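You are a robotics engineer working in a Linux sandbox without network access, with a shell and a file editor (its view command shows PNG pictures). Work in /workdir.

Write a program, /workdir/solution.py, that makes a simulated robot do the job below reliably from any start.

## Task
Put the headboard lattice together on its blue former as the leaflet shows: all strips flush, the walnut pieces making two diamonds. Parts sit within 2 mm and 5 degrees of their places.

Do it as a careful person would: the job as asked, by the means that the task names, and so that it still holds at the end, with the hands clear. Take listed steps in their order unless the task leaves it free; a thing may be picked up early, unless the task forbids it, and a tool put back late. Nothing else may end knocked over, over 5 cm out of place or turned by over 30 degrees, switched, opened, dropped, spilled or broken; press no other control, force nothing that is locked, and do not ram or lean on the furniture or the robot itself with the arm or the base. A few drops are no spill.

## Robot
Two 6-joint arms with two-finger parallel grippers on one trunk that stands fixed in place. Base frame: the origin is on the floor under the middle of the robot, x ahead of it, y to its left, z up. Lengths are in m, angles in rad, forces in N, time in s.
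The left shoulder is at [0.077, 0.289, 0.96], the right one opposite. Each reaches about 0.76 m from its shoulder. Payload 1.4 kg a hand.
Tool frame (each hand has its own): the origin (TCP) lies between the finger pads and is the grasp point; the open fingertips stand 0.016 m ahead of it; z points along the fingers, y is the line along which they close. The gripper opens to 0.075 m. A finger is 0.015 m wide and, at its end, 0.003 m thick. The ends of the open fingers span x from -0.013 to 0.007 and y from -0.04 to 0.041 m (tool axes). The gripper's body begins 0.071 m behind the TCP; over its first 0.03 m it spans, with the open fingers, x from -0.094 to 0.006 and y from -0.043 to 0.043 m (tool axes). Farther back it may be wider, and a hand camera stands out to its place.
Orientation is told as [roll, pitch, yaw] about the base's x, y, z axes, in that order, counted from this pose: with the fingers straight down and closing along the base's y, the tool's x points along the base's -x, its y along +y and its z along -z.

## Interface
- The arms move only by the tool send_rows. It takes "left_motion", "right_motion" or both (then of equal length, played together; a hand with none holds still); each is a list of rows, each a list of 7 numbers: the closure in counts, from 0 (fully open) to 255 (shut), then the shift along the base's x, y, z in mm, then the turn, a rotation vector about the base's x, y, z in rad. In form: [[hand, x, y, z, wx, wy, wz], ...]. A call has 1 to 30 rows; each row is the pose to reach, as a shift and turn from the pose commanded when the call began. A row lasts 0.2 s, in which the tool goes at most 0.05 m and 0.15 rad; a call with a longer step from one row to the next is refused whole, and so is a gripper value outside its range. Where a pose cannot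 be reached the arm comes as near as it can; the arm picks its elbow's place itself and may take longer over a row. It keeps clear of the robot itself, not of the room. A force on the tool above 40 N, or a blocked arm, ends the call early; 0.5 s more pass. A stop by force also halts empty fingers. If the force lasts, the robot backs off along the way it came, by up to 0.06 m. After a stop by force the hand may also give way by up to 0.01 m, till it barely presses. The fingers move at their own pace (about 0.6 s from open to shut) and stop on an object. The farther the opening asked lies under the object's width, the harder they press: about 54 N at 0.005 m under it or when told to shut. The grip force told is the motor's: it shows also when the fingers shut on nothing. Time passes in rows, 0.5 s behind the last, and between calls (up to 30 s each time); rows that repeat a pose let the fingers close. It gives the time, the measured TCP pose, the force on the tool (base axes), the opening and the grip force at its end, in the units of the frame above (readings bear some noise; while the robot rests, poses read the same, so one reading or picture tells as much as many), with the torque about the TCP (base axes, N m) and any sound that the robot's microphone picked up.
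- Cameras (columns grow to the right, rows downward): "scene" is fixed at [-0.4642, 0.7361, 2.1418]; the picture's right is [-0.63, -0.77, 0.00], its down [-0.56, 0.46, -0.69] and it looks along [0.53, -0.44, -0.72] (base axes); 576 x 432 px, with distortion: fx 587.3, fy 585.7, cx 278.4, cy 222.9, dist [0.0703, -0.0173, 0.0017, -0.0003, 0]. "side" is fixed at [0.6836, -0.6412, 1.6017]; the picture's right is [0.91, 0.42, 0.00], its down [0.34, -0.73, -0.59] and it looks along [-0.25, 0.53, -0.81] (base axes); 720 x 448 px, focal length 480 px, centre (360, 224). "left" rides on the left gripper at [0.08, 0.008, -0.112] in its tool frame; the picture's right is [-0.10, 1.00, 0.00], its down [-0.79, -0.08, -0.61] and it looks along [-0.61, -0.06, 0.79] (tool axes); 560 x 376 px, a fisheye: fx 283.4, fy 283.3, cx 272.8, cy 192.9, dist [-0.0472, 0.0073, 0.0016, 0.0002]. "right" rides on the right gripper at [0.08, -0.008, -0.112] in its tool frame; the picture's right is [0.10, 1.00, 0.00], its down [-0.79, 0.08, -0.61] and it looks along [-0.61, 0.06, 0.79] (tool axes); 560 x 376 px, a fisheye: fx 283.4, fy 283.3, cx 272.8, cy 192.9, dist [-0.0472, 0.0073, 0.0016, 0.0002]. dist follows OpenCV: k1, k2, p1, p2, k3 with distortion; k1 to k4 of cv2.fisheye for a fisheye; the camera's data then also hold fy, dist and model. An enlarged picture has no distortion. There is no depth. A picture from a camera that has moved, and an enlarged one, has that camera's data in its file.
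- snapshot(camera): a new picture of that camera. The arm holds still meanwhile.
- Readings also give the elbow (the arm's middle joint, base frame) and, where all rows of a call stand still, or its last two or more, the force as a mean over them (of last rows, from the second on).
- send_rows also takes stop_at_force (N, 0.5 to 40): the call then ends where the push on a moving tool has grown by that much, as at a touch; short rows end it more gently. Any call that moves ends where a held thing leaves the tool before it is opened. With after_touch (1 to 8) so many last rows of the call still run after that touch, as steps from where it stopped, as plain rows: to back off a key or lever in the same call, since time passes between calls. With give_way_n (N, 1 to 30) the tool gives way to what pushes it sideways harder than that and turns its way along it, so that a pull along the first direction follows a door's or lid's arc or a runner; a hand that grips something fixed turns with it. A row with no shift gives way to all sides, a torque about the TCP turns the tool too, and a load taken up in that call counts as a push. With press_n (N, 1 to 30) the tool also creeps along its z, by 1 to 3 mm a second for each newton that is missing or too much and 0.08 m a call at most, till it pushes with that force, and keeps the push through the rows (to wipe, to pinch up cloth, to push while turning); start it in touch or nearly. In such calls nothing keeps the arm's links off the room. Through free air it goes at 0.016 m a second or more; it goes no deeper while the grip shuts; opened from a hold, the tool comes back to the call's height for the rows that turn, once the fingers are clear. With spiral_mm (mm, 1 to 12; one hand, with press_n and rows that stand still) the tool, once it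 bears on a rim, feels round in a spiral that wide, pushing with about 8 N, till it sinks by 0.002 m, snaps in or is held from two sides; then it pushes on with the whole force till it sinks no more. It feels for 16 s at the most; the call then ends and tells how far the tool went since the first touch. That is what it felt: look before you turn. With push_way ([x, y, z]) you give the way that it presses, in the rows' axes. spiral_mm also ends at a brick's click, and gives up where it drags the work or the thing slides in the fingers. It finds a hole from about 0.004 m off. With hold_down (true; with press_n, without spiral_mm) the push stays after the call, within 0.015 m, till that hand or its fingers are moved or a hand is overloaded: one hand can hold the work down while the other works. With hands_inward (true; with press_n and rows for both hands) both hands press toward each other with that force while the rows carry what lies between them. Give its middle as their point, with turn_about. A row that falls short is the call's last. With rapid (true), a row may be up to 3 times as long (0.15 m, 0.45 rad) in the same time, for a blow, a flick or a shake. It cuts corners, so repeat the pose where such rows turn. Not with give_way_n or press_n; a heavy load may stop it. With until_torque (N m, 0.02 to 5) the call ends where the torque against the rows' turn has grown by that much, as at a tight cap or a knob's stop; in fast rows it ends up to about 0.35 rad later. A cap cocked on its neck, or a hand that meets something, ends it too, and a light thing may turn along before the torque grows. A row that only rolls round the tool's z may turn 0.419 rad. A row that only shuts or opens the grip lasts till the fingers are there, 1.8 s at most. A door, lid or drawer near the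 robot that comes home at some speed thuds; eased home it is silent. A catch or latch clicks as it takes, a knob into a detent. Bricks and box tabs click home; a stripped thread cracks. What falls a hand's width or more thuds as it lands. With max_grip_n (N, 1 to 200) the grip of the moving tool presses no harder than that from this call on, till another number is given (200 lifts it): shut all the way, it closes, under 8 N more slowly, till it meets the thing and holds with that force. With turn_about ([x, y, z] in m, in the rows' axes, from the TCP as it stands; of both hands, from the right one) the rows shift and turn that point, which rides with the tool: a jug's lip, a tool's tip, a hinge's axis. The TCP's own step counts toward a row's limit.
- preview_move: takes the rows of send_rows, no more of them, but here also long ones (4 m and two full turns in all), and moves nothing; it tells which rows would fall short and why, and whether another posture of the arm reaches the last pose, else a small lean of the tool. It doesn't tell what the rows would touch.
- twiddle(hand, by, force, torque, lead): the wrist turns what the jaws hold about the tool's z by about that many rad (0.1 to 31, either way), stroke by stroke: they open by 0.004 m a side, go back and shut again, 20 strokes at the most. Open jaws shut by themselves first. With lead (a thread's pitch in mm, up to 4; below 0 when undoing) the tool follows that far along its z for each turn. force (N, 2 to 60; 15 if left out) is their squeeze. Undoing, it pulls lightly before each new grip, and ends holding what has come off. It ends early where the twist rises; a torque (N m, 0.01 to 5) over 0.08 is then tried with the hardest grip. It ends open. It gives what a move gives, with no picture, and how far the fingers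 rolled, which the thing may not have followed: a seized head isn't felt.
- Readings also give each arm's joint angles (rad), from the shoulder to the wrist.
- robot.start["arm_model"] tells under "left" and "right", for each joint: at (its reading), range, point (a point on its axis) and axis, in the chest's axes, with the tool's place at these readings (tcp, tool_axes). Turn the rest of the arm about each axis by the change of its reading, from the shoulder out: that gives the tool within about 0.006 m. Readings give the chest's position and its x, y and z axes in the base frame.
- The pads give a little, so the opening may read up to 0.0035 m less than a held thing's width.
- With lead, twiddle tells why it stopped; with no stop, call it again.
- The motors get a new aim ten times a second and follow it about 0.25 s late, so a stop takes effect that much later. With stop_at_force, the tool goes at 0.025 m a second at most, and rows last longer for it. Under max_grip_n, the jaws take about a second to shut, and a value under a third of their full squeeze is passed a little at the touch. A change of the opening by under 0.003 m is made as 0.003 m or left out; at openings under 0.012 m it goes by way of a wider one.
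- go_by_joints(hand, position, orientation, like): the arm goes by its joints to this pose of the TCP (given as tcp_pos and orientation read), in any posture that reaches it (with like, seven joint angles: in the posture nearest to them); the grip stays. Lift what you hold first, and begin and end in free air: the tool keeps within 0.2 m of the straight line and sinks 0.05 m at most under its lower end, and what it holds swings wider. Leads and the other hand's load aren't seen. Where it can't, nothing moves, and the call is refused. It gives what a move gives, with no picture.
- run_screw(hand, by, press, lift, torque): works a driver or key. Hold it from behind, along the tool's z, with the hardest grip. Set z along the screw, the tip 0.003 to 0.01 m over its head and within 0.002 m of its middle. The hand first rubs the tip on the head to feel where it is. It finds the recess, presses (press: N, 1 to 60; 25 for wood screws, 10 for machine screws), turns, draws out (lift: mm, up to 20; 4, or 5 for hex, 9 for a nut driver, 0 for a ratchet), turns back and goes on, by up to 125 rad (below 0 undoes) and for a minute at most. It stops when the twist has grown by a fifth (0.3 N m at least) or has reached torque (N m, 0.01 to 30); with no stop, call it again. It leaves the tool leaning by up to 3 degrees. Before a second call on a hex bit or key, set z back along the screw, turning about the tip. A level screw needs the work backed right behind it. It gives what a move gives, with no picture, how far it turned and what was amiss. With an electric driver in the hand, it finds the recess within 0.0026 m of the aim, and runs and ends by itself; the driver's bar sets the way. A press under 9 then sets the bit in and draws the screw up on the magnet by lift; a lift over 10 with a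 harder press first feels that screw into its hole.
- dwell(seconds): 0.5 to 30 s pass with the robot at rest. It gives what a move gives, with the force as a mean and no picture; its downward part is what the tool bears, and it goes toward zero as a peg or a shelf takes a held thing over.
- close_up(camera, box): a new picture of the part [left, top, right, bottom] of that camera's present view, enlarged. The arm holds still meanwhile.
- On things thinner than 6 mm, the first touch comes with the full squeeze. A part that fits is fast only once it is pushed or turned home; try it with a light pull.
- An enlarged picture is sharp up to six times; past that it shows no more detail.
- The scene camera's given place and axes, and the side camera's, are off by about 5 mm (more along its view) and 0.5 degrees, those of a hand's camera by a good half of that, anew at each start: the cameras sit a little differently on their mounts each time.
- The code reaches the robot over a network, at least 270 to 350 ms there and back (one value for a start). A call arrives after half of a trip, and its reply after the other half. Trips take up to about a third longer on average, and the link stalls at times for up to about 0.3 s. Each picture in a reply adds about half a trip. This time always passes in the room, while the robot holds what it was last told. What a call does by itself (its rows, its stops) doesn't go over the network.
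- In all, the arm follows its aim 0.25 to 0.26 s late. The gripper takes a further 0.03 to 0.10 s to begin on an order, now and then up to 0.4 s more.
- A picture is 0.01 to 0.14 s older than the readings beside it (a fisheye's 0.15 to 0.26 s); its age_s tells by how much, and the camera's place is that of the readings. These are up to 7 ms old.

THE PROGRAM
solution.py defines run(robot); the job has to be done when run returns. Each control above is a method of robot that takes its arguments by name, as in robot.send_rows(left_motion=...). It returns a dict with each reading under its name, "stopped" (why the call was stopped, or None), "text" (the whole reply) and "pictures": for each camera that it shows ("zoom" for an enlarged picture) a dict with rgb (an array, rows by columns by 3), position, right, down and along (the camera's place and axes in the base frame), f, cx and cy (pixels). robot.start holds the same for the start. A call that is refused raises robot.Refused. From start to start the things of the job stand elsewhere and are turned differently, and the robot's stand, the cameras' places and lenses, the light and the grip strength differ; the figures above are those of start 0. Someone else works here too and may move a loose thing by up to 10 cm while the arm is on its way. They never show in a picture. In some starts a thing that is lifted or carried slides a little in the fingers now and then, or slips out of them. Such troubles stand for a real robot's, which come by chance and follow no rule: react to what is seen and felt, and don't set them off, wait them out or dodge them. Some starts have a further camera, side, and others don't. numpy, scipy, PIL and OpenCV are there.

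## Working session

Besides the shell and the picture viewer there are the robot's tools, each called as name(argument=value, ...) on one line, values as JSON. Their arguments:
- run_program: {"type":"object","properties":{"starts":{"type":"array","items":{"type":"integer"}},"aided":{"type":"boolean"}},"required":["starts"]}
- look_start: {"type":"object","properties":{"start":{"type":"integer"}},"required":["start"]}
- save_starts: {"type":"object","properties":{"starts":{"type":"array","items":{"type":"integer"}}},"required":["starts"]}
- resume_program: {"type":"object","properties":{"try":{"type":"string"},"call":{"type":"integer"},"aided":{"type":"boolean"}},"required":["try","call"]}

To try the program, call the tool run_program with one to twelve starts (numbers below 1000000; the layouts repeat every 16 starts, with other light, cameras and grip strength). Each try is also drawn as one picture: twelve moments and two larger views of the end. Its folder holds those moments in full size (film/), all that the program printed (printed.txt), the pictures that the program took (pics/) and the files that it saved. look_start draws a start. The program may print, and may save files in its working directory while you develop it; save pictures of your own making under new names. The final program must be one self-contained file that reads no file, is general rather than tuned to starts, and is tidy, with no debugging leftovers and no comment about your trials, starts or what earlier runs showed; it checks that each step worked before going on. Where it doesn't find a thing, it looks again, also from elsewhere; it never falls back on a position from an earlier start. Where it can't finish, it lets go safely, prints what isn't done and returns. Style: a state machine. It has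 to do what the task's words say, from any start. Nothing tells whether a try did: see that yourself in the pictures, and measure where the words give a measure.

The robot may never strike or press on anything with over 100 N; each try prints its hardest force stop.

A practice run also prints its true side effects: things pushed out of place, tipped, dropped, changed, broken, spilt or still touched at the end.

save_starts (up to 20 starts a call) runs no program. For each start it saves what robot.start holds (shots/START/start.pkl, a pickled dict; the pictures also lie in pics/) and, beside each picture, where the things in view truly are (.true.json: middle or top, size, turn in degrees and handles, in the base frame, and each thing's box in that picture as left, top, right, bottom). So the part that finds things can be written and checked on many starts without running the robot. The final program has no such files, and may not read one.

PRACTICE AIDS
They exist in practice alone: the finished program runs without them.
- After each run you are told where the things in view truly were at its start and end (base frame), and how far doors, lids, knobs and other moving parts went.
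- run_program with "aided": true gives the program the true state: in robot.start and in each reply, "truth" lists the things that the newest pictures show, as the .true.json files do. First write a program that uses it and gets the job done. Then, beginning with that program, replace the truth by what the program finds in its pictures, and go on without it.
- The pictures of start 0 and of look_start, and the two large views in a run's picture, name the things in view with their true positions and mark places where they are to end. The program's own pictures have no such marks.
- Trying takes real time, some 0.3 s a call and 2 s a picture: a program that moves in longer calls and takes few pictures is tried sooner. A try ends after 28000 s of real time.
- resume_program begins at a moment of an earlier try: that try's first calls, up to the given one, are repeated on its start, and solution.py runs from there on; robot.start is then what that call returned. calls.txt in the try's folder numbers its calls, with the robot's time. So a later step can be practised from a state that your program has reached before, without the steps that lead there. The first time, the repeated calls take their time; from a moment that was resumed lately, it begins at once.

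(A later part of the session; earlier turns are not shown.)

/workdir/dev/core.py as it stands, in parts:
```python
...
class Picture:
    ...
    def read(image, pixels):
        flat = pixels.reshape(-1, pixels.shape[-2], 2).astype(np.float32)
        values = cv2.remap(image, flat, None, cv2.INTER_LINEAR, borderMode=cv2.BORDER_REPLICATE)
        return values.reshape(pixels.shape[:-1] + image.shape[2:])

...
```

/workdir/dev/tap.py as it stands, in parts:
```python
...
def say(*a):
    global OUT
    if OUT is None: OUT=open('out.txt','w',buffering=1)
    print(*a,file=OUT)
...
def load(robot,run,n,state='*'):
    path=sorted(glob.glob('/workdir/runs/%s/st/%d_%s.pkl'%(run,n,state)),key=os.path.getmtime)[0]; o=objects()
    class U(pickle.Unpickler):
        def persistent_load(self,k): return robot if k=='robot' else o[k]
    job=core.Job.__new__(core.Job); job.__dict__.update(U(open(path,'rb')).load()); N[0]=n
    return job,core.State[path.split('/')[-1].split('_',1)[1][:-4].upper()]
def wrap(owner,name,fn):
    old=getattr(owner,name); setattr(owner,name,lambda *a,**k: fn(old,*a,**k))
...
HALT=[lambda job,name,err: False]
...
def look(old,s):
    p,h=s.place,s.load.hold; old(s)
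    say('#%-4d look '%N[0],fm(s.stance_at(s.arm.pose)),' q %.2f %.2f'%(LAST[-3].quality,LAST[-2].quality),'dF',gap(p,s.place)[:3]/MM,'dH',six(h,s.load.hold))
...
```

```bash
cd /workdir && cat src/i_job.py
```

```text
# ---------------------------------------------------------------- the job

PLATE_HEIGHT = 0.763                      # a first guess; the pictures settle it
FORMER_DOUBT = (0.03, 0.03, 0.03, 0.1, 0.1, 0.1)
FLUSH = 1.3                               # mm
PATIENCE = 12                             # troubles in a row before giving up
# Points of the board to look at (from the former's middle), and the way to look across them, in degrees:
# all round the former first, then wherever a part may have got to.
VIEWS = ((-0.12, -0.31, 90), (0.06, -0.3, 90), (-0.17, 0, 0), (-0.05, 0.29, 90),
         (-0.05, 0.38, 90), (-0.05, 0.22, 90), (-0.2, -0.15, 0), (-0.05, -0.22, 90), (0, -0.4, 90), (0, 0, 0), (-0.2, 0.15, 0),
         (-0.15, -0.33, 0), (0.05, -0.33, 0), (0.1, 0.3, 45), (-0.15, 0.33, 135), (0, -0.5, 90), (0, 0.48, 90), (0.15, 0, 0))
CLEAR_RAY = np.array([0, -0.38, 1])       # through the middle of what a camera sees beyond the fingertips


class State(enum.Enum):
    CALIBRATE = "learn the arms' errors from the former"
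    CHOOSE = "choose the next part and place"
    SURVEY = "find the loose parts"
    PICK = "pick a part up"
    ROUTE = "find a way on for the held part"
    HAND_OVER = "hand the part over, to turn it upright"
    LAY_DOWN = "lay the part down, to take it anew"
    SEAT = "guide the part into its place"
    CHECK = "see whether the part sits flush"
    INSPECT = "look the lattice over"
    PRESS = "press a part down"
    SLIDE = "slide the former"
    RECOVER = "get clear after a trouble"
    FINISH = "let go and clear the hands"
    END = "end"


class Job:
    """The state machine: each state is a method that returns the next state."""

    def __init__(self, robot):
        readings = dict(robot.start)
        self.robot = robot
        self.left, self.right = self.arms = [Arm(robot, readings, side) for side in ("left", "right")]
        self.scene = Scene(level((0.5, 0, PLATE_HEIGHT)))
        self.calibrated = self.reviewed = False
        self.arm, self.place = self.right, PLACES[0]           # what is being worked with and on
        self.part = self.grasp = self.load = self.where = None
        self.lost = None                                       # where a part was last, that has to be found again
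        self.unchecked = []                                    # filled places that have yet to be seen flush
        self.shunned = []                                      # poses of the hand from which a part was not got
        self.tries = collections.Counter()

    def run(self, state=State.CALIBRATE):
        while state is not State.END:
            try:
                state = getattr(self, state.name.lower())()
            except (Trouble, self.robot.Refused) as trouble:
                print(f"Could not {state.value}: {trouble}")
                progress = len(self.scene.filled)
                self.tries[progress] += 1
                state = (State.END if state is State.FINISH else
                         State.RECOVER if self.tries[progress] <= PATIENCE else State.FINISH)
        for place in self.scene.empty() + self.unchecked:
            print(f"Not done: {place.name}")

    # ---- helpers

    @property
    def clear_height(self):
        return self.scene.former[2, 3] + CARRYING_HEIGHT + 10 * MM

    def planner(self):
        return Planner(self.arms, self.scene, self.shunned)

    def park(self, arm):
        goal = hand_pose(arm.base * (1, 1, 0) + (0.2, arm.sign * 0.17, PLATE_HEIGHT + 0.19), arm.sign * 30 * DEG)
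        if np.linalg.norm(gap(arm.pose, goal)[:3]) > 0.04:
            arm.travel(goal, self.clear_height)

    def use(self, arm):
        self.park(other_arm(self.arms, arm))
        self.arm = arm
        return arm

    def look_at(self, point, across, distance, detail=None):
        """A picture from above a point, looking along a heading or against it, with the narrowed fingers out of the way."""
        options = []
        for arm, back, turn, lean, nearer in itertools.product(self.arms, (0, 180), (0, -25, 25, -50, 50), (5, -10, 20, 35), (0, 0.06, 0.12)):
            target = point + unit(arm.base - point) * (1, 1, 0) * nearer
            pose = arm.sighting_pose(target, distance, (across + back + turn) * DEG, lean * DEG, ray=CLEAR_RAY)
            options.append((abs(turn) / 100 + abs(lean - 5) / 100 + 8 * nearer + 0.15 * (arm is not self.arm)
                            + max(0, -0.05 - arm.sign * pose[1, 3]) * 5 + max(0.3, arm.strain(pose)), arm, pose))
        options.sort(key=lambda option: option[0])
        arm, pose = next((option[1:] for option in options if posture_cost(*option[1:]) < HOPELESS), (None, None))
        if arm is None:
            raise Trouble("no hand gets there to look")
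        self.use(arm).opening = 13 * MM
        arm.travel(pose, self.clear_height)
        return arm.look(detail)

    def vet(self, picture):
        """Ticks off the parts that a picture shows flush; tells how high the ends of the first one stand."""
        former = self.scene.see_former(picture)
        heights = [self.scene.see_place(picture, former, place, 0.9 if i else 2) for i, place in enumerate(self.unchecked)]
        self.unchecked = [place for place, ends in zip(self.unchecked, heights) if ends is None or ends.max() > FLUSH]
        return heights[0]

    def take(self, arm, kind, grasp, locate):
        """Comes down on a part, whose pose locate() tells from a fresh look, and shuts the fingers on it."""
        arm.settle(grasp.before(locate(), 0.02), 2 * MM, tries=2)
        pose = locate()
        goal = pose @ grasp.approach
        arm.glide(goal, 5 * MM)
        if gap(goal, arm.pose)[:3] @ pose[:3, :3] @ grasp.back > 4.5 * MM:
            arm.grip(grasp.width + 5 * MM)
        arm.settle(goal, 1.2 * MM, tries=3)
        if apart(arm.pose, goal) > 4 * MM:
            raise Trouble(f"the fingers do not get down beside the {kind.name}")
        miss = inv(goal) @ arm.pose
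        arm.grip(0)
        load = Load(arm, kind, grasp.hold @ shift(miss[:3, 3] * (1, 0, 1)) @ turn_about(Y * rotvec(miss[:3, :3])), grasp.width)
        load.check()
        return load

    def locator(self, arm, part, others=()):
        """A function that finds a loose part anew from where the arm stands."""
        def locate():
            pose = self.scene.see_part(arm, part.kind, part.pose, others)
            if pose is None:
                raise Trouble(f"the {part.kind.name} is not where it was")
            before, part.pose = part.pose, pose
            if face_toward(before[2]) != face_toward(pose[2]) and not others:
                self.scene.note(Part(part.kind, pose))
                self.lost = None
                raise Trouble(f"the {part.kind.name} lies otherwise than it seemed")
            return pose
        return locate

    # ---- states

    def calibrate(self):
        calibration = None
        for arm in (self.right, self.left):
            picture, fit = self.find_former(self.use(arm))
            calibration = calibration or Calibration(self.arms, level((*fit.pose[:2, 3], PLATE_HEIGHT), yaw_of(fit.pose)))
            calibration.add(arm, picture, fit)
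            for turn, lean, roll, distance in ((45, 0, 0, 0.35), (50, 20, -20, 0.3), (0, 0, 15, 0.37), (0, 25, 0, 0.3),
                                               (-55, 0, 0, 0.35), (-30, 15, 20, 0.32)):
                target = calibration.former[:3, 3]
                poses = (arm.sighting_pose(target + unit(arm.base - target) * (1, 1, 0) * back, distance,
                                           arm.bearing(target) + arm.sign * turn * DEG,
                                           (lean + more) * DEG, arm.sign * roll * DEG)
                         for back, more in ((0, 0), (0.03, 5), (0.06, 10), (0.1, 10), (0.14, 15)))
                pose = next((pose for pose in poses if arm.strain(pose) < 0.7), None)
                if pose is not None:
                    arm.travel(pose, self.clear_height)
                    picture = arm.look()
                    fit = Fit(picture, [(FORMER, np.eye(4))], calibration.former, FORMER_DOUBT, radius=30)
                    if fit.quality > 0.5 and fit.count > 60:
                        calibration.add(arm, picture, fit)
        self.scene, self.calibrated = Scene(calibration.former), True
        return State.CHOOSE

    def find_former(self, arm):
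        for x, y, yaw in ((0.38, 0.1, -10), (0.36, -0.08, -20), (0.36, 0.25, 0), (0.25, 0.1, -10)):
            place = (x, arm.sign * y, PLATE_HEIGHT + 0.22)
            arm.travel(hand_pose(place, arm.sign * yaw * DEG, 12 * DEG), self.clear_height)
            picture = arm.look()
            guess = spot_former(picture, PLATE_HEIGHT)
            if guess is not None:
                fit = Fit(picture, [(FORMER, np.eye(4))], guess, FORMER_DOUBT, radius=45)
                if fit.quality > 0.5 and fit.count > 60:
                    return picture, fit
        raise Trouble("the former is not to be seen")

    def choose(self):
        scene, empty = self.scene, self.scene.empty()
        if self.unchecked:
            return State.INSPECT
        if not empty:
            if apart(scene.former, scene.home) > 0.03 and self.tries[State.SLIDE] < 8:
                self.where = scene.home
                return State.SLIDE
            if self.reviewed:
                return State.FINISH
            self.unchecked, self.reviewed = list(scene.filled), True
            return State.INSPECT
        places = [place for place in empty if place.step == empty[0].step]
        parts = [part for part in scene.loose if part.kind is places[0].kind]
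        if not parts or self.lost is not None:
            return State.SURVEY
        planner = self.planner()
        cost, self.part, self.place, arm, self.grasp = planner.choice(
            [part for part in parts if scene.on_former(part.pose)] or parts, places)
        if scene.filled and self.tries[State.SLIDE] < 5 and (cost > 1.5 or places[0].kind is not LONG):
            self.where = planner.nearer((17 if cost < HOPELESS else 12) * MM)
            if self.where is not None:
                return State.SLIDE
        if cost == HOPELESS:
            scene.loose = [part for part in scene.loose if part not in parts]
            raise Trouble(f"no {places[0].kind.name} can be brought to its place")
        self.use(arm)
        return State.PICK

    def survey(self):
        scene, needed, lost = self.scene, self.scene.empty()[0].kind, self.lost
        turn = 37 * self.tries[State.SURVEY]
        aside = rot(Z * turn * DEG) @ X * 0.03 * bool(turn)
        views = [(scene.home[:3, 3] + (x, y, -PLATE) + aside, across) for x, y, across in VIEWS]
        if lost is not None:
            point = np.r_[lost[:2, 3], views[0][0][2]]
            views.sort(key=lambda view: np.linalg.norm(view[0] - point))
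            views.insert(0, (point, yaw_of(lost) / DEG + 90))
        for point, across in views:
            picture = self.look_at(point, across, 0.36)
            scene.see_loose(picture, point, {*scene.missing(), needed}, on_top=self.tries[State.PICK] > 0)
            if not scene.missing():
                break
        self.lost = None
        self.tries[State.SURVEY] += 1
        if not any(part.kind is needed for part in scene.loose):
            raise Trouble(f"no {needed.name} is to be seen")
        return State.CHOOSE

    def pick(self):
        arm, part, grasp = self.arm, self.part, self.grasp
        self.tries[State.PICK] += 1
        self.scene.loose.remove(part)
        self.lost, arm.opening = part.pose, grasp.opening
        self.shunned.append(part.pose @ grasp.approach)
        arm.travel(grasp.before(part.pose, 0.035), self.clear_height)
        self.load = self.take(arm, part.kind, grasp, self.locator(arm, part))
        arm.glide(shift(Z * 0.04) @ arm.pose, 8 * MM)
        self.load.check()
        self.shunned.pop()
        self.lost = None
        return State.ROUTE

    def route(self):
        load = self.load
        if load.kind is DIAGONAL and face_toward(-load.hold[:, 2]) == 2:
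            load.hold = turn_about(X * np.pi) @ load.hold
        self.tries[load] += 1
        if self.tries[load] <= 3:
            self.scene.see_hold(load.arm.look(), load)
            cost, state, self.where = self.planner().routing(load, self.place)
            if cost < HOPELESS:
                return state
        self.where = self.planner().setting_aside(load, self.part.pose)
        self.tries[len(self.scene.filled)] += 1
        return State.LAY_DOWN

    def hand_over(self):
        load, (pose, grasp) = self.load, self.where
        giver, taker = load.arm, other_arm(self.arms, load.arm)
        giver.travel(pose @ load.hold, pose[2, 3] - 0.02)
        load.check()
        taker.opening = grasp.opening
        taker.travel(grasp.before(load.pose, 0.04), pose[2, 3])
        others = [(hand_shape(load.width), giver.pose)]
        self.load = self.take(taker, load.kind, grasp, self.locator(taker, Part(load.kind, load.pose), others))
        giver.grip(load.width + 16 * MM)
        giver.glide(giver.pose @ shift(-Z * 0.04), 8 * MM)
        self.use(taker)
        self.load.check()
        return State.ROUTE

    def lay_down(self):
        scene, load, arm = self.scene, self.load, self.load.arm
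        arm.travel(shift(Z * 0.02) @ scene.former @ self.where @ load.hold, self.clear_height)
        load.check()
        pose = scene.former @ self.where
        if scene.on_former(pose):
            pose = scene.see_former(arm.look(), [load.body]) @ self.where
        arm.settle(shift(Z * 10 * MM) @ pose @ load.hold, 2 * MM, 3 * MM, 2)
        arm.glide(shift(-Z * 3 * MM) @ pose @ load.hold, 2 * MM)
        scene.note(Part(load.kind, load.pose))
        self.load = None
        arm.let_go(load.width, arm.pose)
        return State.CHOOSE

    def seat(self):
        scene, load, at = self.scene, self.load, self.scene.former @ self.where
        inward = inv(at)[:3, :3] @ (load.arm.base - at[:3, 3])
        signs = np.where((load.hold[0, 3] if load.kind is LONG else inward[0], inward[1]) > np.zeros(2), 1, -1)
        signs *= ((1, 1), (1, -1), (-1, 1), (-1, -1))[self.tries[self.place] % 4]
        self.tries[self.place] += 1
        seating = Seating(scene, load, self.where, signs)
        self.unchecked = list(scene.filled)
        {LONG: seating.long_strip, SHORT: seating.short_strip, DIAGONAL: seating.diagonal}[load.kind]()
        seating.push_home()
        scene.filled.append(self.place)
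        self.load, self.unchecked, self.reviewed = None, [self.place] + self.unchecked * (self.tries[self.place] > 1), False
        return State.CHECK

    def check(self):
        self.arm.grip(WIDE)
        self.vet(self.arm.look(self.scene.corners(self.unchecked[0])))
        return State.CHOOSE

    def inspect(self):
        scene, place = self.scene, self.unchecked[0]
        at = scene.former @ place.pose
        for turn in (90, 45):
            heights = self.vet(self.look_at(at[:3, 3], yaw_of(at) / DEG + turn, 0.2 + place.kind.length / 4, scene.corners(place)))
            if place not in self.unchecked:
                return State.CHOOSE
        self.tries[State.PRESS, place] += 1
        if heights is not None and self.tries[State.PRESS, place] % 3:
            self.where = apply(place.pose, (0.35 * place.kind.length * np.sign(heights[0] - heights[1]), 0, HEIGHT / 2 * MM))
            return State.PRESS
        self.unchecked.remove(place)
        if place.kind is not scene.filled[-1].kind:
            return State.CHOOSE
        scene.filled.remove(place)
        self.lost = at
        raise Trouble(f"{place.name} is not in its place")

    def press(self):
        scene = self.scene
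        point = apply(scene.former, self.where)
        cost, arm, pose = cheapest((posture_cost(arm, pose) + abs(lean) / 100, arm, pose) for arm in self.arms for lean in range(-10, 35, 5)
                                   for pose in [hand_pose(point, arm.bearing(point), lean * DEG)])
        if cost == HOPELESS:
            raise Trouble("it is out of reach")
        self.use(arm).opening = 0
        arm.travel(shift(Z * 0.04) @ pose, self.clear_height)
        pose[:3, 3] = apply(scene.see_former(arm.look()), self.where)
        arm.settle(shift(Z * 0.022) @ pose, 1.5 * MM)
        push(arm, pose, 8)
        arm.glide(shift(Z * 0.025) @ arm.pose)
        return State.CHECK

    def slide(self):
        scene, goal = self.scene, self.where
        self.tries[State.SLIDE] += 1
        cost, *choice = self.planner().handle(goal)
        if cost == HOPELESS:
            raise Trouble("there is nothing to hold it by")
        place, arm, grasp = choice
        self.use(arm).opening = opening_for(grasp.width)
        arm.travel(grasp.before(scene.former @ place.pose, 0.035), self.clear_height)
        self.unchecked = [place]
        load = self.take(arm, place.kind, grasp, lambda: scene.see_former(arm.look()) @ place.pose)
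        start = arm.pose
        drag(arm, goal @ inv(scene.former) @ start, scene.former[:3, 3] - start[:3, 3])
        scene.former = level((*(arm.pose @ inv(start) @ scene.former)[:2, 3], scene.former[2, 3]), yaw_of(scene.former))
        arm.let_go(load.width, arm.pose)
        return State.CHECK

    def recover(self):
        if self.load and not self.load.held:
            self.lost, self.load = self.load.pose, None
        for arm in self.arms:
            if not (self.load and self.load.arm is arm):
                if arm.opening == 0:
                    arm.grip(opening_for(arm.reading("gripper_width")))
                if arm.pose[2, 3] < self.clear_height - 0.02 or self.load and apart(arm.pose, self.load.arm.pose) < 0.25:
                    arm.glide(arm.pose @ shift(-Z * 0.04), 6 * MM)
        if self.load:
            arm = self.use(self.load.arm)
            arm.glide(arm.raised(arm.pose, self.clear_height - 0.02), 6 * MM)
        return State.ROUTE if self.load else State.CHOOSE if self.calibrated else State.CALIBRATE

    def finish(self):
        if self.load and self.load.held:
            self.where = self.planner().setting_aside(self.load, self.part.pose)
            self.lay_down()
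        for arm in self.arms:
            self.park(arm)
        return State.END


def run(robot):
    Job(robot).run()
```

```bash
cd /workdir && cat dev/tap.py dev/off.py dev/show.py dev/tr.py dev/sol_full.py; cat t23.py t18.py
```

```text
"""dev only: logs calls, fits and prints"""
import sys,pickle,time,copy,os,traceback,glob
os.environ['OMP_NUM_THREADS']='1'
import numpy as np, cv2, core
from core import MM,DEG,inv,gap
cv2.setNumThreads(1)
np.set_printoptions(precision=1,suppress=True,linewidth=200)
OUT=None
def say(*a):
    global OUT
    if OUT is None: OUT=open('out.txt','w',buffering=1)
    print(*a,file=OUT)
class Tap:
    def __init__(s,robot):
        s.r=robot; s.start=robot.start; s.Refused=robot.Refused; s.f=open('calls.pkl','wb'); s.dump('start',{},robot.start); s.truth=robot.start.get('truth')
    def dump(s,name,kw,r):
        r=dict(r); r['n']=N[0]
        if name!='start' and r.get('pictures'): r['pictures']={c:{k:v for k,v in p.items() if k!='rgb'} for c,p in r['pictures'].items()}
        pickle.dump((name,kw,r),s.f); s.f.flush()
    def __getattr__(s,name):
        fn=getattr(s.r,name)
        def call(**kw):
            r=fn(**kw); N[0]+=1; s.dump(name,kw,r); CLOCK[0]=r.get('clock',CLOCK[0])
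            if r.get('truth'): s.truth=r['truth']
            if r.get('stopped'): say('#%d'%N[0],'STOP',r['stopped'])
            for k in r:
                if 'out of reach' in k: say('#%d'%N[0],'REACH',r[k])
            return r
        return call
N=[0]; CLOCK=[0]; VERBOSE=[False]
NAME={id(core.FORMER):'former',id(core.LONG.shape):'long',id(core.SHORT.shape):'short',id(core.DIAGONAL.shape):'diag'}
LAST=[None]
_init=core.Fit.__init__
def init(self,picture,group,guess,doubt,others=(),radius=12):
    t=time.process_time(); _init(self,picture,group,guess,doubt,others,radius)
    d=core.gap(guess,self.pose); R=guess[:3,:3]; name=NAME.get(id(group[0][0]),'?'); LAST.append(self); del LAST[:-30]
    if VERBOSE[0]: say('#%d'%N[0],'fit',name,'q %.2f n %d'%(self.quality,self.count),'at',self.pose[:3,3]*1000,'d',R.T@d[:3]*1000,np.degrees(R.T@d[3:]),'%.2fs'%(time.process_time()-t))
    if self.count:
        with open('fits.pkl','ab') as f: pickle.dump(dict(n=N[0],name=name,q=self.quality,uv=self.pixels.astype(np.float32),good=self.good.astype(np.float32),seen=self.seen,pose=self.pose,cam=picture.pose,hand=picture.hand[1]),f)
core.Fit.__init__=init
def guard(fn):
    def run(robot):
        try: fn(Tap(robot))
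        except Halt: pass
        except BaseException: say(traceback.format_exc()); raise
    return run
class Halt(BaseException): pass
def objects():
    o={k:getattr(core,k) for k in ('LONG','SHORT','DIAGONAL','FORMER')}
    o.update({k+'.shape':getattr(core,k).shape for k in ('LONG','SHORT','DIAGONAL')}); o.update({'P%d'%i:p for i,p in enumerate(core.PLACES)}); return o
def save(job,state):
    ids={id(v):k for k,v in objects().items()}
    class P(pickle.Pickler):
        def persistent_id(self,o): return 'robot' if isinstance(o,Tap) else ids.get(id(o))
    for a in job.arms: a.readings.pop('pictures',None)
    os.makedirs('st',exist_ok=True)
    with open('st/%d_%s.pkl'%(N[0],state),'wb') as f: P(f).dump(job.__dict__)
def load(robot,run,n,state='*'):
    path=sorted(glob.glob('/workdir/runs/%s/st/%d_%s.pkl'%(run,n,state)),key=os.path.getmtime)[0]; o=objects()
    class U(pickle.Unpickler):
        def persistent_load(self,k): return robot if k=='robot' else o[k]
    job=core.Job.__new__(core.Job); job.__dict__.update(U(open(path,'rb')).load()); N[0]=n
    return job,core.State[path.split('/')[-1].split('_',1)[1][:-4].upper()]
def wrap(owner,name,fn):
    old=getattr(owner,name); setattr(owner,name,lambda *a,**k: fn(old,*a,**k))
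def P3(p): return '[%.0f %.0f %.0f y%.0f up%.1f]'%(*p[:3,3]*1000,np.degrees(core.yaw_of(p)),p[2,2])
def six(A,B):
    D=inv(A)@B; return ' '.join('%.1f'%v for v in D[:3,3]*1000)+' | '+' '.join('%.1f'%v for v in np.degrees(core.rotvec(D[:3,:3])))
def find(old,picture,kind,*a):
    v=VERBOSE[0]; VERBOSE[0]=False; t=time.process_time(); r=old(picture,kind,*a); VERBOSE[0]=v
    say('#%d'%N[0],' found',kind.name,'%.1fs'%(time.process_time()-t),*[P3(f.pose)+'%.2f'%f.quality for f in r]); return r
wrap(core,'find_parts',find)
HALT=[lambda job,name,err: False]
def state(name):
    def fn(old,job):
        save(job,name); t=time.process_time()
        if HALT[0](job,name,None): raise Halt
        if name not in('choose','route'): say('#%d'%N[0],name.upper(),job.arm.side,'t%.0f'%CLOCK[0],*([job.place.name[4:-17]] if name in('seat','lay_down') else []))
        try: r=old(job)
        except (core.Trouble,job.robot.Refused) as e:
            say('#%d'%N[0],'TROUBLE in',name,':',e)
            if HALT[0](job,name,e): save(job,'recover'); raise Halt
            raise
        if name=='choose' and r.name=='PICK':
            g=job.grasp.approach; say('#%d'%N[0],'CHOOSE %.1fs'%(time.process_time()-t),job.part.kind.name,P3(job.part.pose),'along %.0f dir'%(g[0,3]*1000),np.round(g[:3,2]*10)/10)
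        if name in('calibrate','slide'): say('  former',P3(job.scene.former))
        return r
    wrap(core.Job,name,fn)
for s in core.State:
    if s.name!='END': state(s.name.lower())
def fm(v): return 'x%5.1f A%5.1f %5.1f B%5.1f %5.1f r%5.1f'%tuple(v[:6])
def play(old,s,*m):
    try: old(s,*m)
    finally:
        a=s.arm; R=(s.place@s.mirror)[:3,:3]
        say('#%-4d play '%N[0],fm(s.stance_at(a.pose)),' f %4.1f %4.1f %4.1f'%tuple(R.T@np.array(a.readings.get(a.side+'_mean force',(0,0,0)))))
wrap(core.Seating,'play',play)
def look(old,s):
    p,h=s.place,s.load.hold; old(s)
    say('#%-4d look '%N[0],fm(s.stance_at(s.arm.pose)),' q %.2f %.2f'%(LAST[-3].quality,LAST[-2].quality),'dF',gap(p,s.place)[:3]/MM,'dH',six(h,s.load.hold))
wrap(core.Seating,'look',look)
def see_place(old,sc,pic,F,place,w):
    r=old(sc,pic,F,place,w)
    if w>1 or r is not None and r.max()>core.FLUSH: say('#%-4d place'%N[0],place.name[4:-17],r,'q %.2f %.2f'%(LAST[-2].quality,LAST[-1].quality)); return r
wrap(core.Scene,'see_place',see_place)
def see_part(old,sc,arm,kind,pose,*a):
    del LAST[:]; r=old(sc,arm,kind,pose,*a); b=max(LAST,key=lambda f:f.quality); say('#%-4d part  q %.2f'%(N[0],b.quality),six(pose,b.pose if r is None else r),'' if r is not None else 'REJECTED'); return r
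wrap(core.Scene,'see_part',see_part)
def take(old,job,arm,kind,grasp,*a):
    l=old(job,arm,kind,grasp,*a); say('#%-4d took  w %.1f'%(N[0],arm.reading('gripper_width')*1000),six(grasp.hold,l.hold)); return l
wrap(core.Job,'take',take)
"""offline: rebuild job + picture of a call"""
import sys,os,glob,json,pickle; sys.path.insert(0,'/workdir/dev'); os.environ['OMP_NUM_THREADS']='1'
os.makedirs('/tmp/off',exist_ok=True); os.chdir('/tmp/off')
import tap,core,cv2,numpy as np
from core import *
from tap import P3,six
from show import stream,rundir,picfiles
tap.OUT=sys.stdout if os.environ.get('V') else open('/dev/null','w')
class Run:
    def __init__(s,r):
        s.d=rundir(r); s.calls={c[2]['n']:c for c in stream(s.d+'/calls.pkl')}; s.pf=picfiles(s.d)
        s.states=sorted((int(os.path.basename(f).split('_')[0]),os.path.getmtime(f),os.path.basename(f)[:-4].split('_',1)[1]) for f in glob.glob(s.d+'/st/*'))
        s.start=int(s.d.split('start')[-1])
    def state(s,n): return [t for t in s.states if t[0]<n][-1]
    def at(s,n):
        m,_,name=s.state(n); job,_=tap.load(s,os.path.basename(s.d),m,name); tap.N[0]=n
        for k in range(m+1,n+1):
            if s.calls[k][0]=='send_rows':
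                job.left.readings.update(s.calls[k][2]); getattr(job,list(s.calls[k][1])[0][:-7]).take_readings()
        name,kw,r=s.calls[n]; arm=getattr(job,kw['camera']); data=dict(list(r['pictures'].values())[0]); data['rgb']=cv2.imread(s.pf[n])[...,::-1].copy()
        s.snapshot=lambda **k:dict(pictures={kw['camera']:data})
        return job,arm,arm.look()
    def pics(s,state): return [n for n in s.pf if s.state(n)[2]==state]
def truth(st):
    T={}
    for f in glob.glob('/workdir/shots/%d/pics/*.true.json'%(st%16)):
        for t in json.load(open(f))['things']: T[tuple(t['centre'])]=t
    return [(LONG if 'long' in t['name'] else SHORT if 'short' in t['name'] else DIAGONAL,np.array(c),t['yaw']) for c,t in T.items()]
import sys; sys.path.insert(0,'/workdir/dev'); sys.path.insert(0,'/workdir')
import pickle,glob,numpy as np,cv2
from mont import mont
def stream(f):
    out=[]
    try:
        with open(f,'rb') as h:
            while True: out.append(pickle.load(h))
    except (EOFError,FileNotFoundError,pickle.UnpicklingError): return out
def rundir(r): return r if '/' in r else glob.glob('/workdir/runs/%s*'%r.replace(':','_start'))[0] if ':' not in r else '/workdir/runs/'+r.replace(':','_start')
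def picfiles(d):
    calls=stream(d+'/calls.pkl'); ns=[c[2].get('n',i) for i,c in enumerate(calls) if c[0] in('snapshot','close_up')]
    fs=sorted([f for f in glob.glob(d+'/pics/*.png')],key=lambda f:int(f.split('/')[-1].split('_')[0]))
    fs=[f for f in fs if not f.split('/')[-1].startswith('000')]
    return dict(zip(ns,fs[-len(ns):] if len(fs)>len(ns) else fs))
def overlay(d,n,k=1,crop=None,marks=True,fits=None,pf=None):
    pf=pf or picfiles(d); n=min(pf,key=lambda m:abs(m-n)); im=cv2.imread(pf[n]); x0=y0=0
    if crop: x0,y0,x1,y1=crop; im=im[y0:y1,x0:x1]
    im=cv2.resize(im,None,fx=k,fy=k,interpolation=cv2.INTER_CUBIC)
    if marks:
      for f in fits or stream(d+'/fits.pkl'):
        if f['n']==n and f['q']>=marks-1:
            for uv,g in zip(f['uv'],f['good']):
                p=(uv-(x0,y0)+.5)*k-.5; cv2.circle(im,(int(p[0]*16),int(p[1]*16)),int(7*max(k,1.5)),(0,255,0) if g>0.5 else (0,0,255),-1,cv2.LINE_AA,4)
    cv2.putText(im,'#%d'%n,(3,14),0,0.5,(0,255,255),1); return im
if __name__=='__main__':
    # show.py run:start cols scale marks(0 none, 1+minq) crop|- n...
    d=rundir(sys.argv[1]); crop=None if sys.argv[5]=='-' else [int(v) for v in sys.argv[5].split(',')]
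    fits=stream(d+'/fits.pkl'); pf=picfiles(d)
    mont([overlay(d,int(n),float(sys.argv[3]),crop,float(sys.argv[4]),fits,pf) for n in sys.argv[6:]],'/workdir/v/a.png',int(sys.argv[2]),1.0)
import sys,glob,re
# tr.py run[:start] [before] [pattern]
nb=int(sys.argv[2]) if len(sys.argv)>2 else 5; pat=sys.argv[3] if len(sys.argv)>3 else ''
for d in sorted(glob.glob('/workdir/runs/'+(sys.argv[1].replace(':','_start') if ':' in sys.argv[1] else sys.argv[1]+'_*'))):
    L=[l.rstrip() for l in open(d+'/out.txt') if 'found' not in l]; print('==',d.split('/')[-1]); last=-1
    for i,l in enumerate(L):
        if ('TROUBLE' in l or 'Traceback' in l) and re.search(pat,l):
            for j in range(max(i-nb,last+1),i+1): print(re.sub(' +',' ',L[j])[:130])
            last=i; print()
import sys; sys.path.insert(0,'/workdir/dev')
from tap import *
@guard
def run(robot):
    count=[0]
    def halt(job,name,err):
        count[0]+=err is not None
        return count[0]>=5
    HALT[0]=halt
    core.Job(robot).run()
import sys; sys.path.insert(0,'/workdir/dev')
from off import *
import core,copy
for r in sys.argv[1:]:
  R=Run(r)
  for n in R.pics('check')+R.pics('inspect'):
    job,arm,pic=R.at(n); sc=job.scene; F=sc.see_former(pic)
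    for place in job.unchecked:
        sc.unsure=np.zeros(2); h=sc.see_place(pic,F,place); u=sc.unsure; q=tap.LAST[-2].quality
        old=place.pose; place.pose=shift(-Z*.003)@old; h3=sc.see_place(pic,F,place); place.pose=old
        print(r,n,place.name[4:-17].ljust(32),h,'+3:',h3,'sd',u*10,'q%.2f'%q)
import sys; sys.path.insert(0,'/workdir/dev')
from off import *
import core
R=Run(sys.argv[1]); job,arm,pic=R.at(int(sys.argv[2])); kind={'l':LONG,'s':SHORT,'w':DIAGONAL}[sys.argv[3]]
sc=job.scene
ray=pic.pose[:3,:3]@unit(CLEAR_RAY); pt=pic.pose[:3,3]+ray*(sc.former[2,3]-PLATE-pic.pose[2,3])/ray[2]
known=sc.bodies(); eye=pic.pose[:3,3]; share=0.5 if kind is DIAGONAL else 1
for spot in spot_parts(pic,kind,pt+Z*share*.02,.3,known):
    out=[]
    for roll in (0,90,-90,180):
        floor,height=pt[2],.02 if roll%180==0 else kind.width
        place = eye + (spot[:3, 3] - eye) * (floor + share * height - eye[2]) / (spot[2, 3] - eye[2])
        guess = level((*place[:2], floor + height / 2), yaw_of(spot)) @ frame(rot(X * roll * DEG))
        f=fit_loose(pic,kind,guess,known); out.append('%.2f%s'%(f.quality,end_marks(pic,kind,f.pose,known)))
    print(P3(spot),*out)
```

```bash
cd /workdir && grep -h -E "place |INSPECT|PRESS" runs/027_start6/out.txt runs/027_start1/out.txt runs/025_start10/out.txt | cut -c1-110 | head -120
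```

```text
#71   place long strip at x 0, y 0 [ 0.1 -0.1] q 0.65 0.64
#95   place long strip at x -70, y 0 [0.2 0. ] q 0.78 0.77
#118  place long strip at x 70, y 0 [ 0.1 -0. ] q 0.64 0.64
#146  place long strip at x -70, y 0 [-0.   0.1] q 0.79 0.79
#167  place short strip at x 0, y 0 [-0.3 -0.2] q 0.91 0.92
#189  place short strip at x 0, y 70 [0.2 0.3] q 0.93 0.94
#210  place short strip at x 0, y -70 [-0.3 -0.8] q 0.75 0.76
#232  place short strip at x 0, y 140 [-0.   0.1] q 0.90 0.90
#253  place short strip at x 0, y -140 [-0.1 -0.2] q 0.81 0.82
#277  place walnut piece at x -35, y -105 None q 0.60 0.60
#277 INSPECT right t667
#279  place walnut piece at x -35, y -105 [-2.8  0.5] q 0.74 0.74
#302  place walnut piece at x -35, y -35 [3.1 0.7] q 0.64 0.66
#302 INSPECT right t723
#304  place walnut piece at x -35, y -35 [2.8 1. ] q 0.69 0.69
#306  place walnut piece at x -35, y -35 None q 0.49 0.50
#340  place walnut piece at x -35, y -35 None q 0.51 0.59
#340 INSPECT left t815
#342  place walnut piece at x -35, y -35 [-0.5  0.1] q 0.95 0.97
#342  place long strip at x 0, y 0 [ 2.4 -1.2] q 0.87 0.87
#342 INSPECT left t822
#344  place long strip at x 0, y 0 [0.1 0.1] q 0.94 0.95
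#344 INSPECT left t826
#346  place long strip at x -70, y 0 [0. 0.] q 0.90 0.90
#346 INSPECT left t829
#348  place long strip at x 70, y 0 [-0.4 -0. ] q 0.93 0.93
#348 INSPECT left t833
#350  place short strip at x 0, y 0 [-0.1 -0.3] q 0.94 0.94
#350 INSPECT left t839
#352  place short strip at x 0, y 70 [-0.2 -0.1] q 0.96 0.96
#352 INSPECT left t842
#354  place short strip at x 0, y -70 [-0.1 -0.2] q 0.90 0.92
#354 INSPECT left t846
#357  place short strip at x 0, y 140 [ 0.1 -0.3] q 0.94 0.95
#357 INSPECT left t857
#360  place short strip at x 0, y -140 [ 0.5 -0.5] q 0.89 0.89
#360 INSPECT right t869
#362  place walnut piece at x -35, y -105 [-0.5  1.1] q 0.86 0.86
#386  place walnut piece at x -35, y 105 [0.1 0.4] q 0.91 0.92
#63   place long strip at x -70, y 0 [ 0.1 -0. ] q 0.75 0.75
#87   place long strip at x 0, y 0 [0.1 0.1] q 0.74 0.74
#118  place long strip at x -70, y 0 [0.3 0. ] q 0.73 0.73
#196  place long strip at x 70, y 0 [0.1 0.2] q 0.73 0.73
#223  place long strip at x -70, y 0 [0.2 0. ] q 0.86 0.86
#248  place short strip at x 0, y 0 [-0.1  0.2] q 0.81 0.82
#273  place short strip at x 0, y 70 [-0.1 -0.2] q 0.81 0.81
#298  place short strip at x 0, y -70 [-0.3 -0.4] q 0.90 0.90
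#323  place short strip at x 0, y 140 None q 0.85 0.86
#323 INSPECT left t946
#325  place short strip at x 0, y 140 [-0.8 -0.7] q 0.85 0.85
#77   place long strip at x 70, y 0 [ 0.  -0.1] q 0.83 0.82
#100  place long strip at x 0, y 0 [0.1 0.1] q 0.85 0.85
#124  place long strip at x -70, y 0 [ 0.3 -0.1] q 0.85 0.84
#149  place short strip at x 0, y 0 [-0.5 -1.1] q 0.85 0.85
#174  place short strip at x 0, y 70 [-0.2 -0.8] q 0.95 0.95
#194  place short strip at x 0, y -70 [-2.7 -0.4] q 0.81 0.81
#216  place short strip at x 0, y 140 [-0.2 -0.6] q 0.83 0.83
#253  place short strip at x 0, y -140 [0.2 1. ] q 0.90 0.90
#275  place walnut piece at x -35, y -105 [ 0.8 -0.2] q 0.81 0.80
#299  place walnut piece at x -35, y -35 [ 0.7 -0.8] q 0.86 0.83
#323  place walnut piece at x -35, y 35 [ 0.6 -2. ] q 0.84 0.86
#349  place walnut piece at x -35, y 105 [ 0.7 -1.6] q 0.81 0.81
#373  place walnut piece at x 35, y -105 [ 1.  -1.6] q 0.81 0.80
#394  place walnut piece at x 35, y -35 [ 0.5 -2. ] q 0.87 0.87
#416  place walnut piece at x 35, y 35 [ 0.2 -0.9] q 0.74 0.74
#459  place walnut piece at x 35, y 105 [ 0.7 -2.1] q 0.68 0.77
#459 INSPECT left t1124
#461  place long strip at x 70, y 0 [-0.3 -0.1] q 0.84 0.84
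#461  place long strip at x 0, y 0 [-0.2 -0.2] q 0.92 0.92
#461  place long strip at x -70, y 0 [-0.3 -0.4] q 0.90 0.90
#461  place short strip at x 0, y 0 [-0.2 -2. ] q 0.95 0.95
#461  place short strip at x 0, y 70 [-0.4  0.2] q 0.93 0.93
#461  place short strip at x 0, y -70 [-0.3 -0.9] q 0.95 0.94
#461  place short strip at x 0, y 140 [-0.1  1. ] q 0.92 0.92
#461  place short strip at x 0, y -140 [-0.1 -0.2] q 0.83 0.83
#461  place walnut piece at x -35, y -105 [ 0.6 -0.8] q 0.82 0.80
#461  place walnut piece at x -35, y -35 [ 0.6 -0.3] q 0.94 0.94
#461  place walnut piece at x -35, y 35 [ 0.1 -0.7] q 0.94 0.94
#461  place walnut piece at x -35, y 105 None q 0.49 0.51
#461  place walnut piece at x 35, y -105 [0.3 0.1] q 0.87 0.87
#461  place walnut piece at x 35, y -35 [ 0.1 -0.6] q 0.90 0.90
#461  place walnut piece at x 35, y 35 [ 0.4 -0.1] q 0.87 0.89
#461  place walnut piece at x 35, y 105 [-0.5  0.3] q 0.87 0.88
#461 INSPECT left t1129
#463  place walnut piece at x -35, y 105 [0.4 0.4] q 0.75 0.75
```

```bash
cd /workdir && python dev/tr.py 027 9 "does not go in" | cut -c1-120 | head -90; ls runs | tail -8; tail -n 40 runs/028*/out.txt | cut -c1-120 | head -70
```

```text
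== 027_start1
== 027_start13
#222 part q 0.91 4.4 1.6 6.4 | 1.6 -0.6 0.6
#225 part q 0.95 1.1 -1.4 -0.1 | 0.8 0.0 -0.2
#227 took w 8.8 -0.4 0.0 -0.1 | 0.0 -0.1 0.0
#229 SEAT right t557 short strip at x 0, y -70
#231 look x -9.5 A -7.2 48.6 B -7.0 49.7 r -5.7 q 0.83 0.60 dF [ 1.7 -0.2 -0.2] dH -0.8 0.1 2.0 | 0.3 -0.1 -0.0
#235 play x-15.9 A -0.9 14.9 B -1.0 16.7 r -0.2 f 1.8 0.9 2.9
#236 play x-17.4 A -1.4 14.5 B -0.9 16.6 r -0.2 f 1.2 0.8 2.1
#237 play x-18.1 A -0.5 12.9 B -0.5 16.1 r 0.6 f 0.3 -0.6 1.9
#238 play x-15.8 A 0.7 32.8 B 0.6 30.6 r 0.9 f 0.4 0.0 -1.4
#238 TROUBLE in seat : the short strip does not go in

#238 RECOVER right t594
#240 SEAT right t595 short strip at x 0, y -70
#242 look x-14.9 A -3.7 43.1 B -3.8 44.6 r -4.3 q 0.81 0.79 dF [-0.3 0.7 0.4] dH 0.1 -0.0 -0.3 | -0.1 0.1 0.0
#246 play x-15.7 A 0.1 13.4 B -0.4 16.1 r -0.6 f 1.0 0.5 2.7
#247 play x-16.8 A 0.2 12.4 B -0.4 15.1 r -0.7 f 0.4 0.5 3.0
#248 play x-16.0 A 0.7 12.9 B 0.4 15.4 r 0.6 f 1.2 -1.0 2.2
#249 play x-13.5 A -1.1 32.7 B -1.5 31.3 r 0.3 f 0.3 -0.4 -1.5
#249 TROUBLE in seat : the short strip does not go in

== 027_start2
#175 part q 0.88 1.9 -1.2 -0.3 | 0.4 -0.1 -0.3
#180 took w 8.9 0.9 0.0 1.0 | 0.0 0.1 0.0
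#182 SEAT right t459 short strip at x 0, y -70
#184 look x-11.6 A -6.7 48.1 B -5.5 48.2 r -5.4 q 0.82 0.77 dF [ 0.4 0.4 -0.2] dH -0.5 -0.1 0.3 | 0.0 -0.5 0.0
#188 play x-15.1 A -0.6 11.0 B -0.3 13.1 r -1.0 f 1.6 0.4 2.9
#189 play x -9.2 A 0.9 9.2 B 1.1 14.3 r -1.0 f 0.8 0.8 7.5
#190 play x -8.2 A 0.1 9.3 B -0.1 14.4 r -0.8 f 0.3 0.2 6.1
#191 play x -6.7 A -0.3 9.2 B -0.4 13.9 r -0.6 f 3.6 1.3 6.9
#192 play x -5.9 A -0.4 32.3 B -0.7 31.9 r -0.7 f 1.9 0.7 -1.0
#192 TROUBLE in seat : the short strip does not go in

#250 part q 0.85 4.2 2.6 4.1 | 1.2 -0.3 0.5
#252 part q 0.92 1.4 -1.3 0.1 | 0.1 -0.1 -0.2
#255 took w 8.9 0.2 0.0 1.0 | 0.0 -0.0 0.0
#257 SEAT right t660 short strip at x 0, y -140
#259 look x-11.0 A -5.8 47.4 B -4.9 54.4 r -5.5 q 0.78 0.45 dF [ 0.5 0.4 -0.3] dH 1.9 -0.0 1.5 | -0.1 2.5 -0.0
#263 play x-14.8 A -0.9 12.4 B -0.5 15.3 r -0.5 f 1.0 0.6 1.7
#264 play x-14.9 A -0.8 12.3 B -0.3 15.1 r -0.7 f -0.6 0.3 1.0
#265 play x-15.7 A -0.6 11.4 B 0.0 15.1 r 0.1 f -0.6 -0.6 1.7
#266 play x-14.5 A -2.3 34.4 B -1.6 34.2 r 0.0 f -0.2 0.6 -1.6
#266 TROUBLE in seat : the short strip does not go in

== 027_start4
#242 part q 0.65 0.3 -1.1 1.4 | -2.7 0.4 0.4
#245 part q 0.77 0.4 0.0 0.5 | -0.4 -0.0 -0.0
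#247 took w 8.7 -0.2 0.0 0.2 | 0.0 0.1 0.0
#249 SEAT right t582 short strip at x 0, y -70
#251 look x -8.7 A -6.9 45.9 B -5.7 46.8 r -5.4 q 0.80 0.76 dF [ 1.6 -1.3 0.4] dH -0.3 -0.0 0.4 | 0.0 -0.2 0.1
#255 play x-18.5 A -0.7 15.1 B -0.8 17.2 r -0.7 f 0.4 0.5 2.7
#256 play x-18.6 A -1.2 14.0 B -0.8 15.6 r -1.2 f 1.5 1.3 3.2
#257 play x-19.2 A -0.2 13.0 B -0.5 15.3 r -0.3 f 0.0 -0.6 4.3
#258 play x-15.5 A 1.6 31.4 B 0.6 28.1 r 0.0 f -0.6 -0.6 -1.3
#258 TROUBLE in seat : the short strip does not go in

#258 RECOVER right t620
#260 SEAT right t622 short strip at x 0, y -70
#262 look x-13.8 A -3.5 42.6 B -4.3 43.7 r -3.9 q 0.83 0.83 dF [-0.2 0.8 0.8] dH 0.1 0.1 -0.0 | 0.1 0.1 -0.2
#266 play x-15.4 A -0.5 12.8 B -1.6 15.6 r -0.5 f 0.4 0.8 2.6
#267 play x-16.0 A -1.2 12.4 B -1.4 14.5 r -0.6 f -1.0 1.3 1.9
#268 play x -8.2 A 0.3 11.4 B 0.1 16.3 r 0.3 f 0.6 -0.7 6.7
#269 play x -7.5 A 0.8 11.2 B 0.2 16.1 r 0.0 f 1.6 -1.3 6.1
#270 play x -7.3 A 0.3 11.3 B -0.8 15.8 r -0.0 f 1.8 -0.9 6.1
#271 play x -5.4 A -0.5 34.6 B -1.3 33.5 r -0.6 f 1.1 -0.6 -0.9
#271 TROUBLE in seat : the short strip does not go in

== 027_start6
== 027_start9
#338 part q 0.90 9.3 -1.2 1.0 | 0.0 -0.1 -0.1
#343 took w 9.0 -2.7 0.0 -1.8 | 0.0 -0.2 0.0
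#345 SEAT right t941 short strip at x 0, y -140
#347 look x-11.7 A -2.1 45.3 B -1.8 47.4 r -4.8 q 0.80 0.69 dF [-0.2 0.1 -0.2] dH -0.9 -0.1 0.3 | -0.1 0.7 -0.1
#351 play x -8.3 A -0.9 9.7 B -0.8 8.2 r -0.4 f 1.2 0.6 0.9
#352 play x -3.3 A -0.2 7.4 B 0.1 10.0 r -0.4 f -0.5 0.5 4.2
#353 play x -8.9 A -1.4 5.7 B -0.5 10.7 r -0.5 f -0.5 0.5 0.9
#354 play x -6.9 A -1.2 4.2 B -0.5 8.3 r -0.4 f -0.7 0.2 0.7
#355 play x -6.5 A -2.4 35.8 B -1.4 35.6 r -0.5 f -0.8 0.2 -1.4
#355 TROUBLE in seat : the short strip does not go in

026_start9
027_start1
027_start13
027_start2
027_start4
027_start6
027_start9
028_start2
[[-88.  -2.  47.  -4.]
 [ -2. 100.   0.  -0.]
 [-47.  -0. -88.   0.]
 [  0.   0.   0. 100.]]
[-35.4  -0.    0.2]
Traceback (most recent call last):
  File "/workdir/dev/tap.py", line 43, in run
    try: fn(Tap(robot))
         ~~^^^^^^^^^^^^
  File "solution.py", line 11, in run
    job.left.travel(job.left.sighting_pose(p,0.3,-90*DEG,25*DEG,ray=CLEAR_RAY),0.9)
    ~~~~~~~~~~~~~~~^^^^^^^^^^^^^^^^^^^^^^^^^^^^^^^^^^^^^^^^^^^^^^^^^^^^^^^^^^^^^^^^
  File "/workdir/dev/core.py", line 720, in travel
    raise Trouble(f"a pose is out of the {self.side} arm's reach")
core.Trouble: a pose is out of the left arm's reach
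```

```bash
cd /workdir && cp -r src src_v4 && python - <<'E'
import json,glob
f=glob.glob('shots/4/pics/*left*.true.json')+glob.glob('shots/4/pics/*scene*.true.json')
d=json.load(open(f[-1])); print([k for k in d]); print(d['things'][0]); print(d['things'][-1])
E
cat > solution.py <<'E'
import sys; sys.path.insert(0,'/workdir/dev')
from tap import *
RUN,CALL=open('/workdir/dev/resume.txt').read().split()
@guard
def run(robot):
    job,state=load(robot,RUN,int(CALL),'seat')
    HALT[0]=lambda job,name,err: err is not None or name=='choose'
    def play(old,s,*m):
        old(s,*m)
        p,h=s.place,s.load.hold
        try: s.look()
        except core.Trouble as e: say('   ',e)
        s.place,s.load.hold=p,h
        T=robot.truth; T=T['things'] if isinstance(T,dict) else T
        F=[t for t in T if 'former' in t['name']]
        c=[t for t in T if 'short' in t['name']]
        t=min(c,key=lambda t:np.linalg.norm(np.array(t['centre'])-s.place[:3,3]))
        L=[np.array(t['centre']) for t in T if 'long' in t['name']]
        say('      truth',np.array(t['centre'])*1000,t.get('yaw'),'longs',np.mean(L,0)*1000,len(L), 'x',(np.array(t['centre'])-np.mean(L,0))@(s.place@s.mirror)[:3,0]*1000)
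    wrap(core.Seating,'play',play)
    job.run(state)
E
echo "027_start4 249" > dev/resume.txt
```

```text
['time_s', 'things']
{'name': 'long lattice strip', 'centre': [0.4, -0.1, 0.749], 'size': [0.33, 0.01, 0.02], 'yaw': -90.0, 'tilt': 0, 'foot_top_z': [0.739, 0.759], 'box': [261, 250, 372, 362]}
{'name': 'walnut diagonal', 'centre': [0.695, -0.341, 0.749], 'size': [0.084, 0.008, 0.02], 'yaw': 110.0, 'tilt': 0, 'foot_top_z': [0.739, 0.759], 'box': [280, 158, 296, 185]}
```

resume_program(try="027_start4", call=249, aided=true)

```text
start 4: the program ran to its end; ended at 623 s after 13 calls; force stops 0; side effects: la cross0 is still touched; picture: runs/029_start4/film.png
truly, at the start (base frame, m): long lattice strip middle [0.4, -0.1, 0.749], turned -90.0 degrees; long lattice strip middle [0.441, -0.1, 0.749], turned -90.0 degrees; long lattice strip middle [0.482, -0.1, 0.749], turned -90.0 degrees; short lattice strip middle [0.508, 0.11, 0.749], turned 84.0 degrees; short lattice strip middle [0.55, 0.156, 0.749], turned -90.0 degrees; short lattice strip middle [0.55, 0.196, 0.749], turned -90.0 degrees; short lattice strip middle [0.55, 0.236, 0.749], turned -90.0 degrees; short lattice strip middle [0.55, 0.276, 0.749], turned -90.0 degrees; walnut diagonal middle [0.482, -0.359, 0.749], turned 125.0 degrees; walnut diagonal middle [0.698, -0.448, 0.749], turned 93.0 degrees; walnut diagonal middle [0.409, -0.427, 0.749], turned -16.0 degrees; walnut diagonal middle [0.383, -0.317, 0.749], turned -146.0 degrees; walnut diagonal middle [0.535, -0.359, 0.749], turned 87.0 degrees; walnut diagonal middle [0.61, -0.356, 0.749], turned 0.0 degrees; walnut diagonal middle [0.525, -0.458, 0.749], turned -177.0 degrees; walnut diagonal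 middle [0.695, -0.341, 0.749], turned 110.0 degrees
truly, at the end (base frame, m): long lattice strip middle [0.53, -0.094, 0.774], turned -89.0 degrees; long lattice strip middle [0.39, -0.097, 0.774], turned -89.0 degrees; long lattice strip middle [0.46, -0.096, 0.774], turned -89.0 degrees; short lattice strip middle [0.474, -0.166, 0.8], turned 91.0 degrees; short lattice strip middle [0.459, -0.025, 0.774], turned -89.0 degrees; short lattice strip middle [0.46, -0.095, 0.774], turned -89.0 degrees; short lattice strip middle [0.458, 0.045, 0.774], turned -89.0 degrees; short lattice strip middle [0.549, 0.276, 0.749], turned -90.0 degrees; walnut diagonal middle [0.481, -0.359, 0.749], turned 125.0 degrees; walnut diagonal middle [0.697, -0.448, 0.749], turned 93.0 degrees; walnut diagonal middle [0.408, -0.427, 0.749], turned -16.0 degrees; walnut diagonal middle [0.382, -0.317, 0.749], turned -146.0 degrees; walnut diagonal middle [0.534, -0.359, 0.749], turned 87.0 degrees; walnut diagonal middle [0.609, -0.356, 0.749], turned 0.0 degrees; walnut diagonal middle [0.524, -0.458, 0.749], turned -177.0 degrees; walnut diagonal middle [0.694, -0.341, 0.749], turned 110.0 degrees
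```

```bash
cd /workdir && cat $(ls -d runs/* | tail -1)/out.txt | cut -c1-150
```

```text
#249 SEAT right t0 short strip at x 0, y -70
#251  look  x -9.0 A -7.0  46.3 B -6.5  47.1 r -5.6  q 0.80 0.81 dF [ 1.6 -1.2  0.5] dH -0.4 0.0 0.4 | 0.1 -0.3 0.0
#255  play  x-17.6 A -1.1  14.8 B -0.6  17.6 r -0.4  f  1.2  0.7  3.5
#256  look  x-14.9 A  0.2  13.4 B  0.4   6.9 r -0.5  q 0.72 0.67 dF [-1.1  1.4 -0. ] dH -4.6 -0.1 -1.5 | -0.0 -3.9 0.3
      truth [ 480. -165.  785.] 91.0 longs [460.  -95.3 774. ] 3 x -18.47125387489649
#257  play  x-17.0 A -1.4  13.7 B -0.3  16.2 r -0.9  f  0.9  0.6  1.8
#258  look  x-18.2 A  0.0  12.1 B  1.1  17.6 r -1.1  q 0.71 0.79 dF [-0.9  1.4  0.1] dH -0.6 -0.1 -0.4 | -0.0 1.0 0.1
      truth [ 479. -165.  784.] 91.0 longs [460. -95. 774.] 3 x -17.46548127396528
#259  play  x-17.1 A -0.7  13.1 B  0.3  15.3 r -0.0  f -0.3  0.1  2.0
#260  look  x-17.3 A -0.1  10.7 B  0.7  13.5 r -0.1  q 0.70 0.66 dF [-0.7  0.3 -0.2] dH -1.8 -0.1 -1.4 | -0.1 -0.0 -0.0
      truth [ 479. -165.  784.] 91.0 longs [460. -95. 774.] 3 x -17.46548127396528
#261  play  x-12.8 A  1.4  32.5 B  2.2  29.9 r  0.4  f  0.9  0.4 -1.1
#262  look  x-12.7 A  1.0  30.7 B  1.8  32.2 r  0.3  q 0.76 0.89 dF [ 0.5 -0.7  0.4] dH -0.4 0.1 -0.1 | -0.1 1.8 -0.2
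      truth [ 474. -166.  800.] 91.0 longs [460.  -95.7 774. ] 3 x -12.43992284089937
#262 TROUBLE in seat : the short strip does not go in
```

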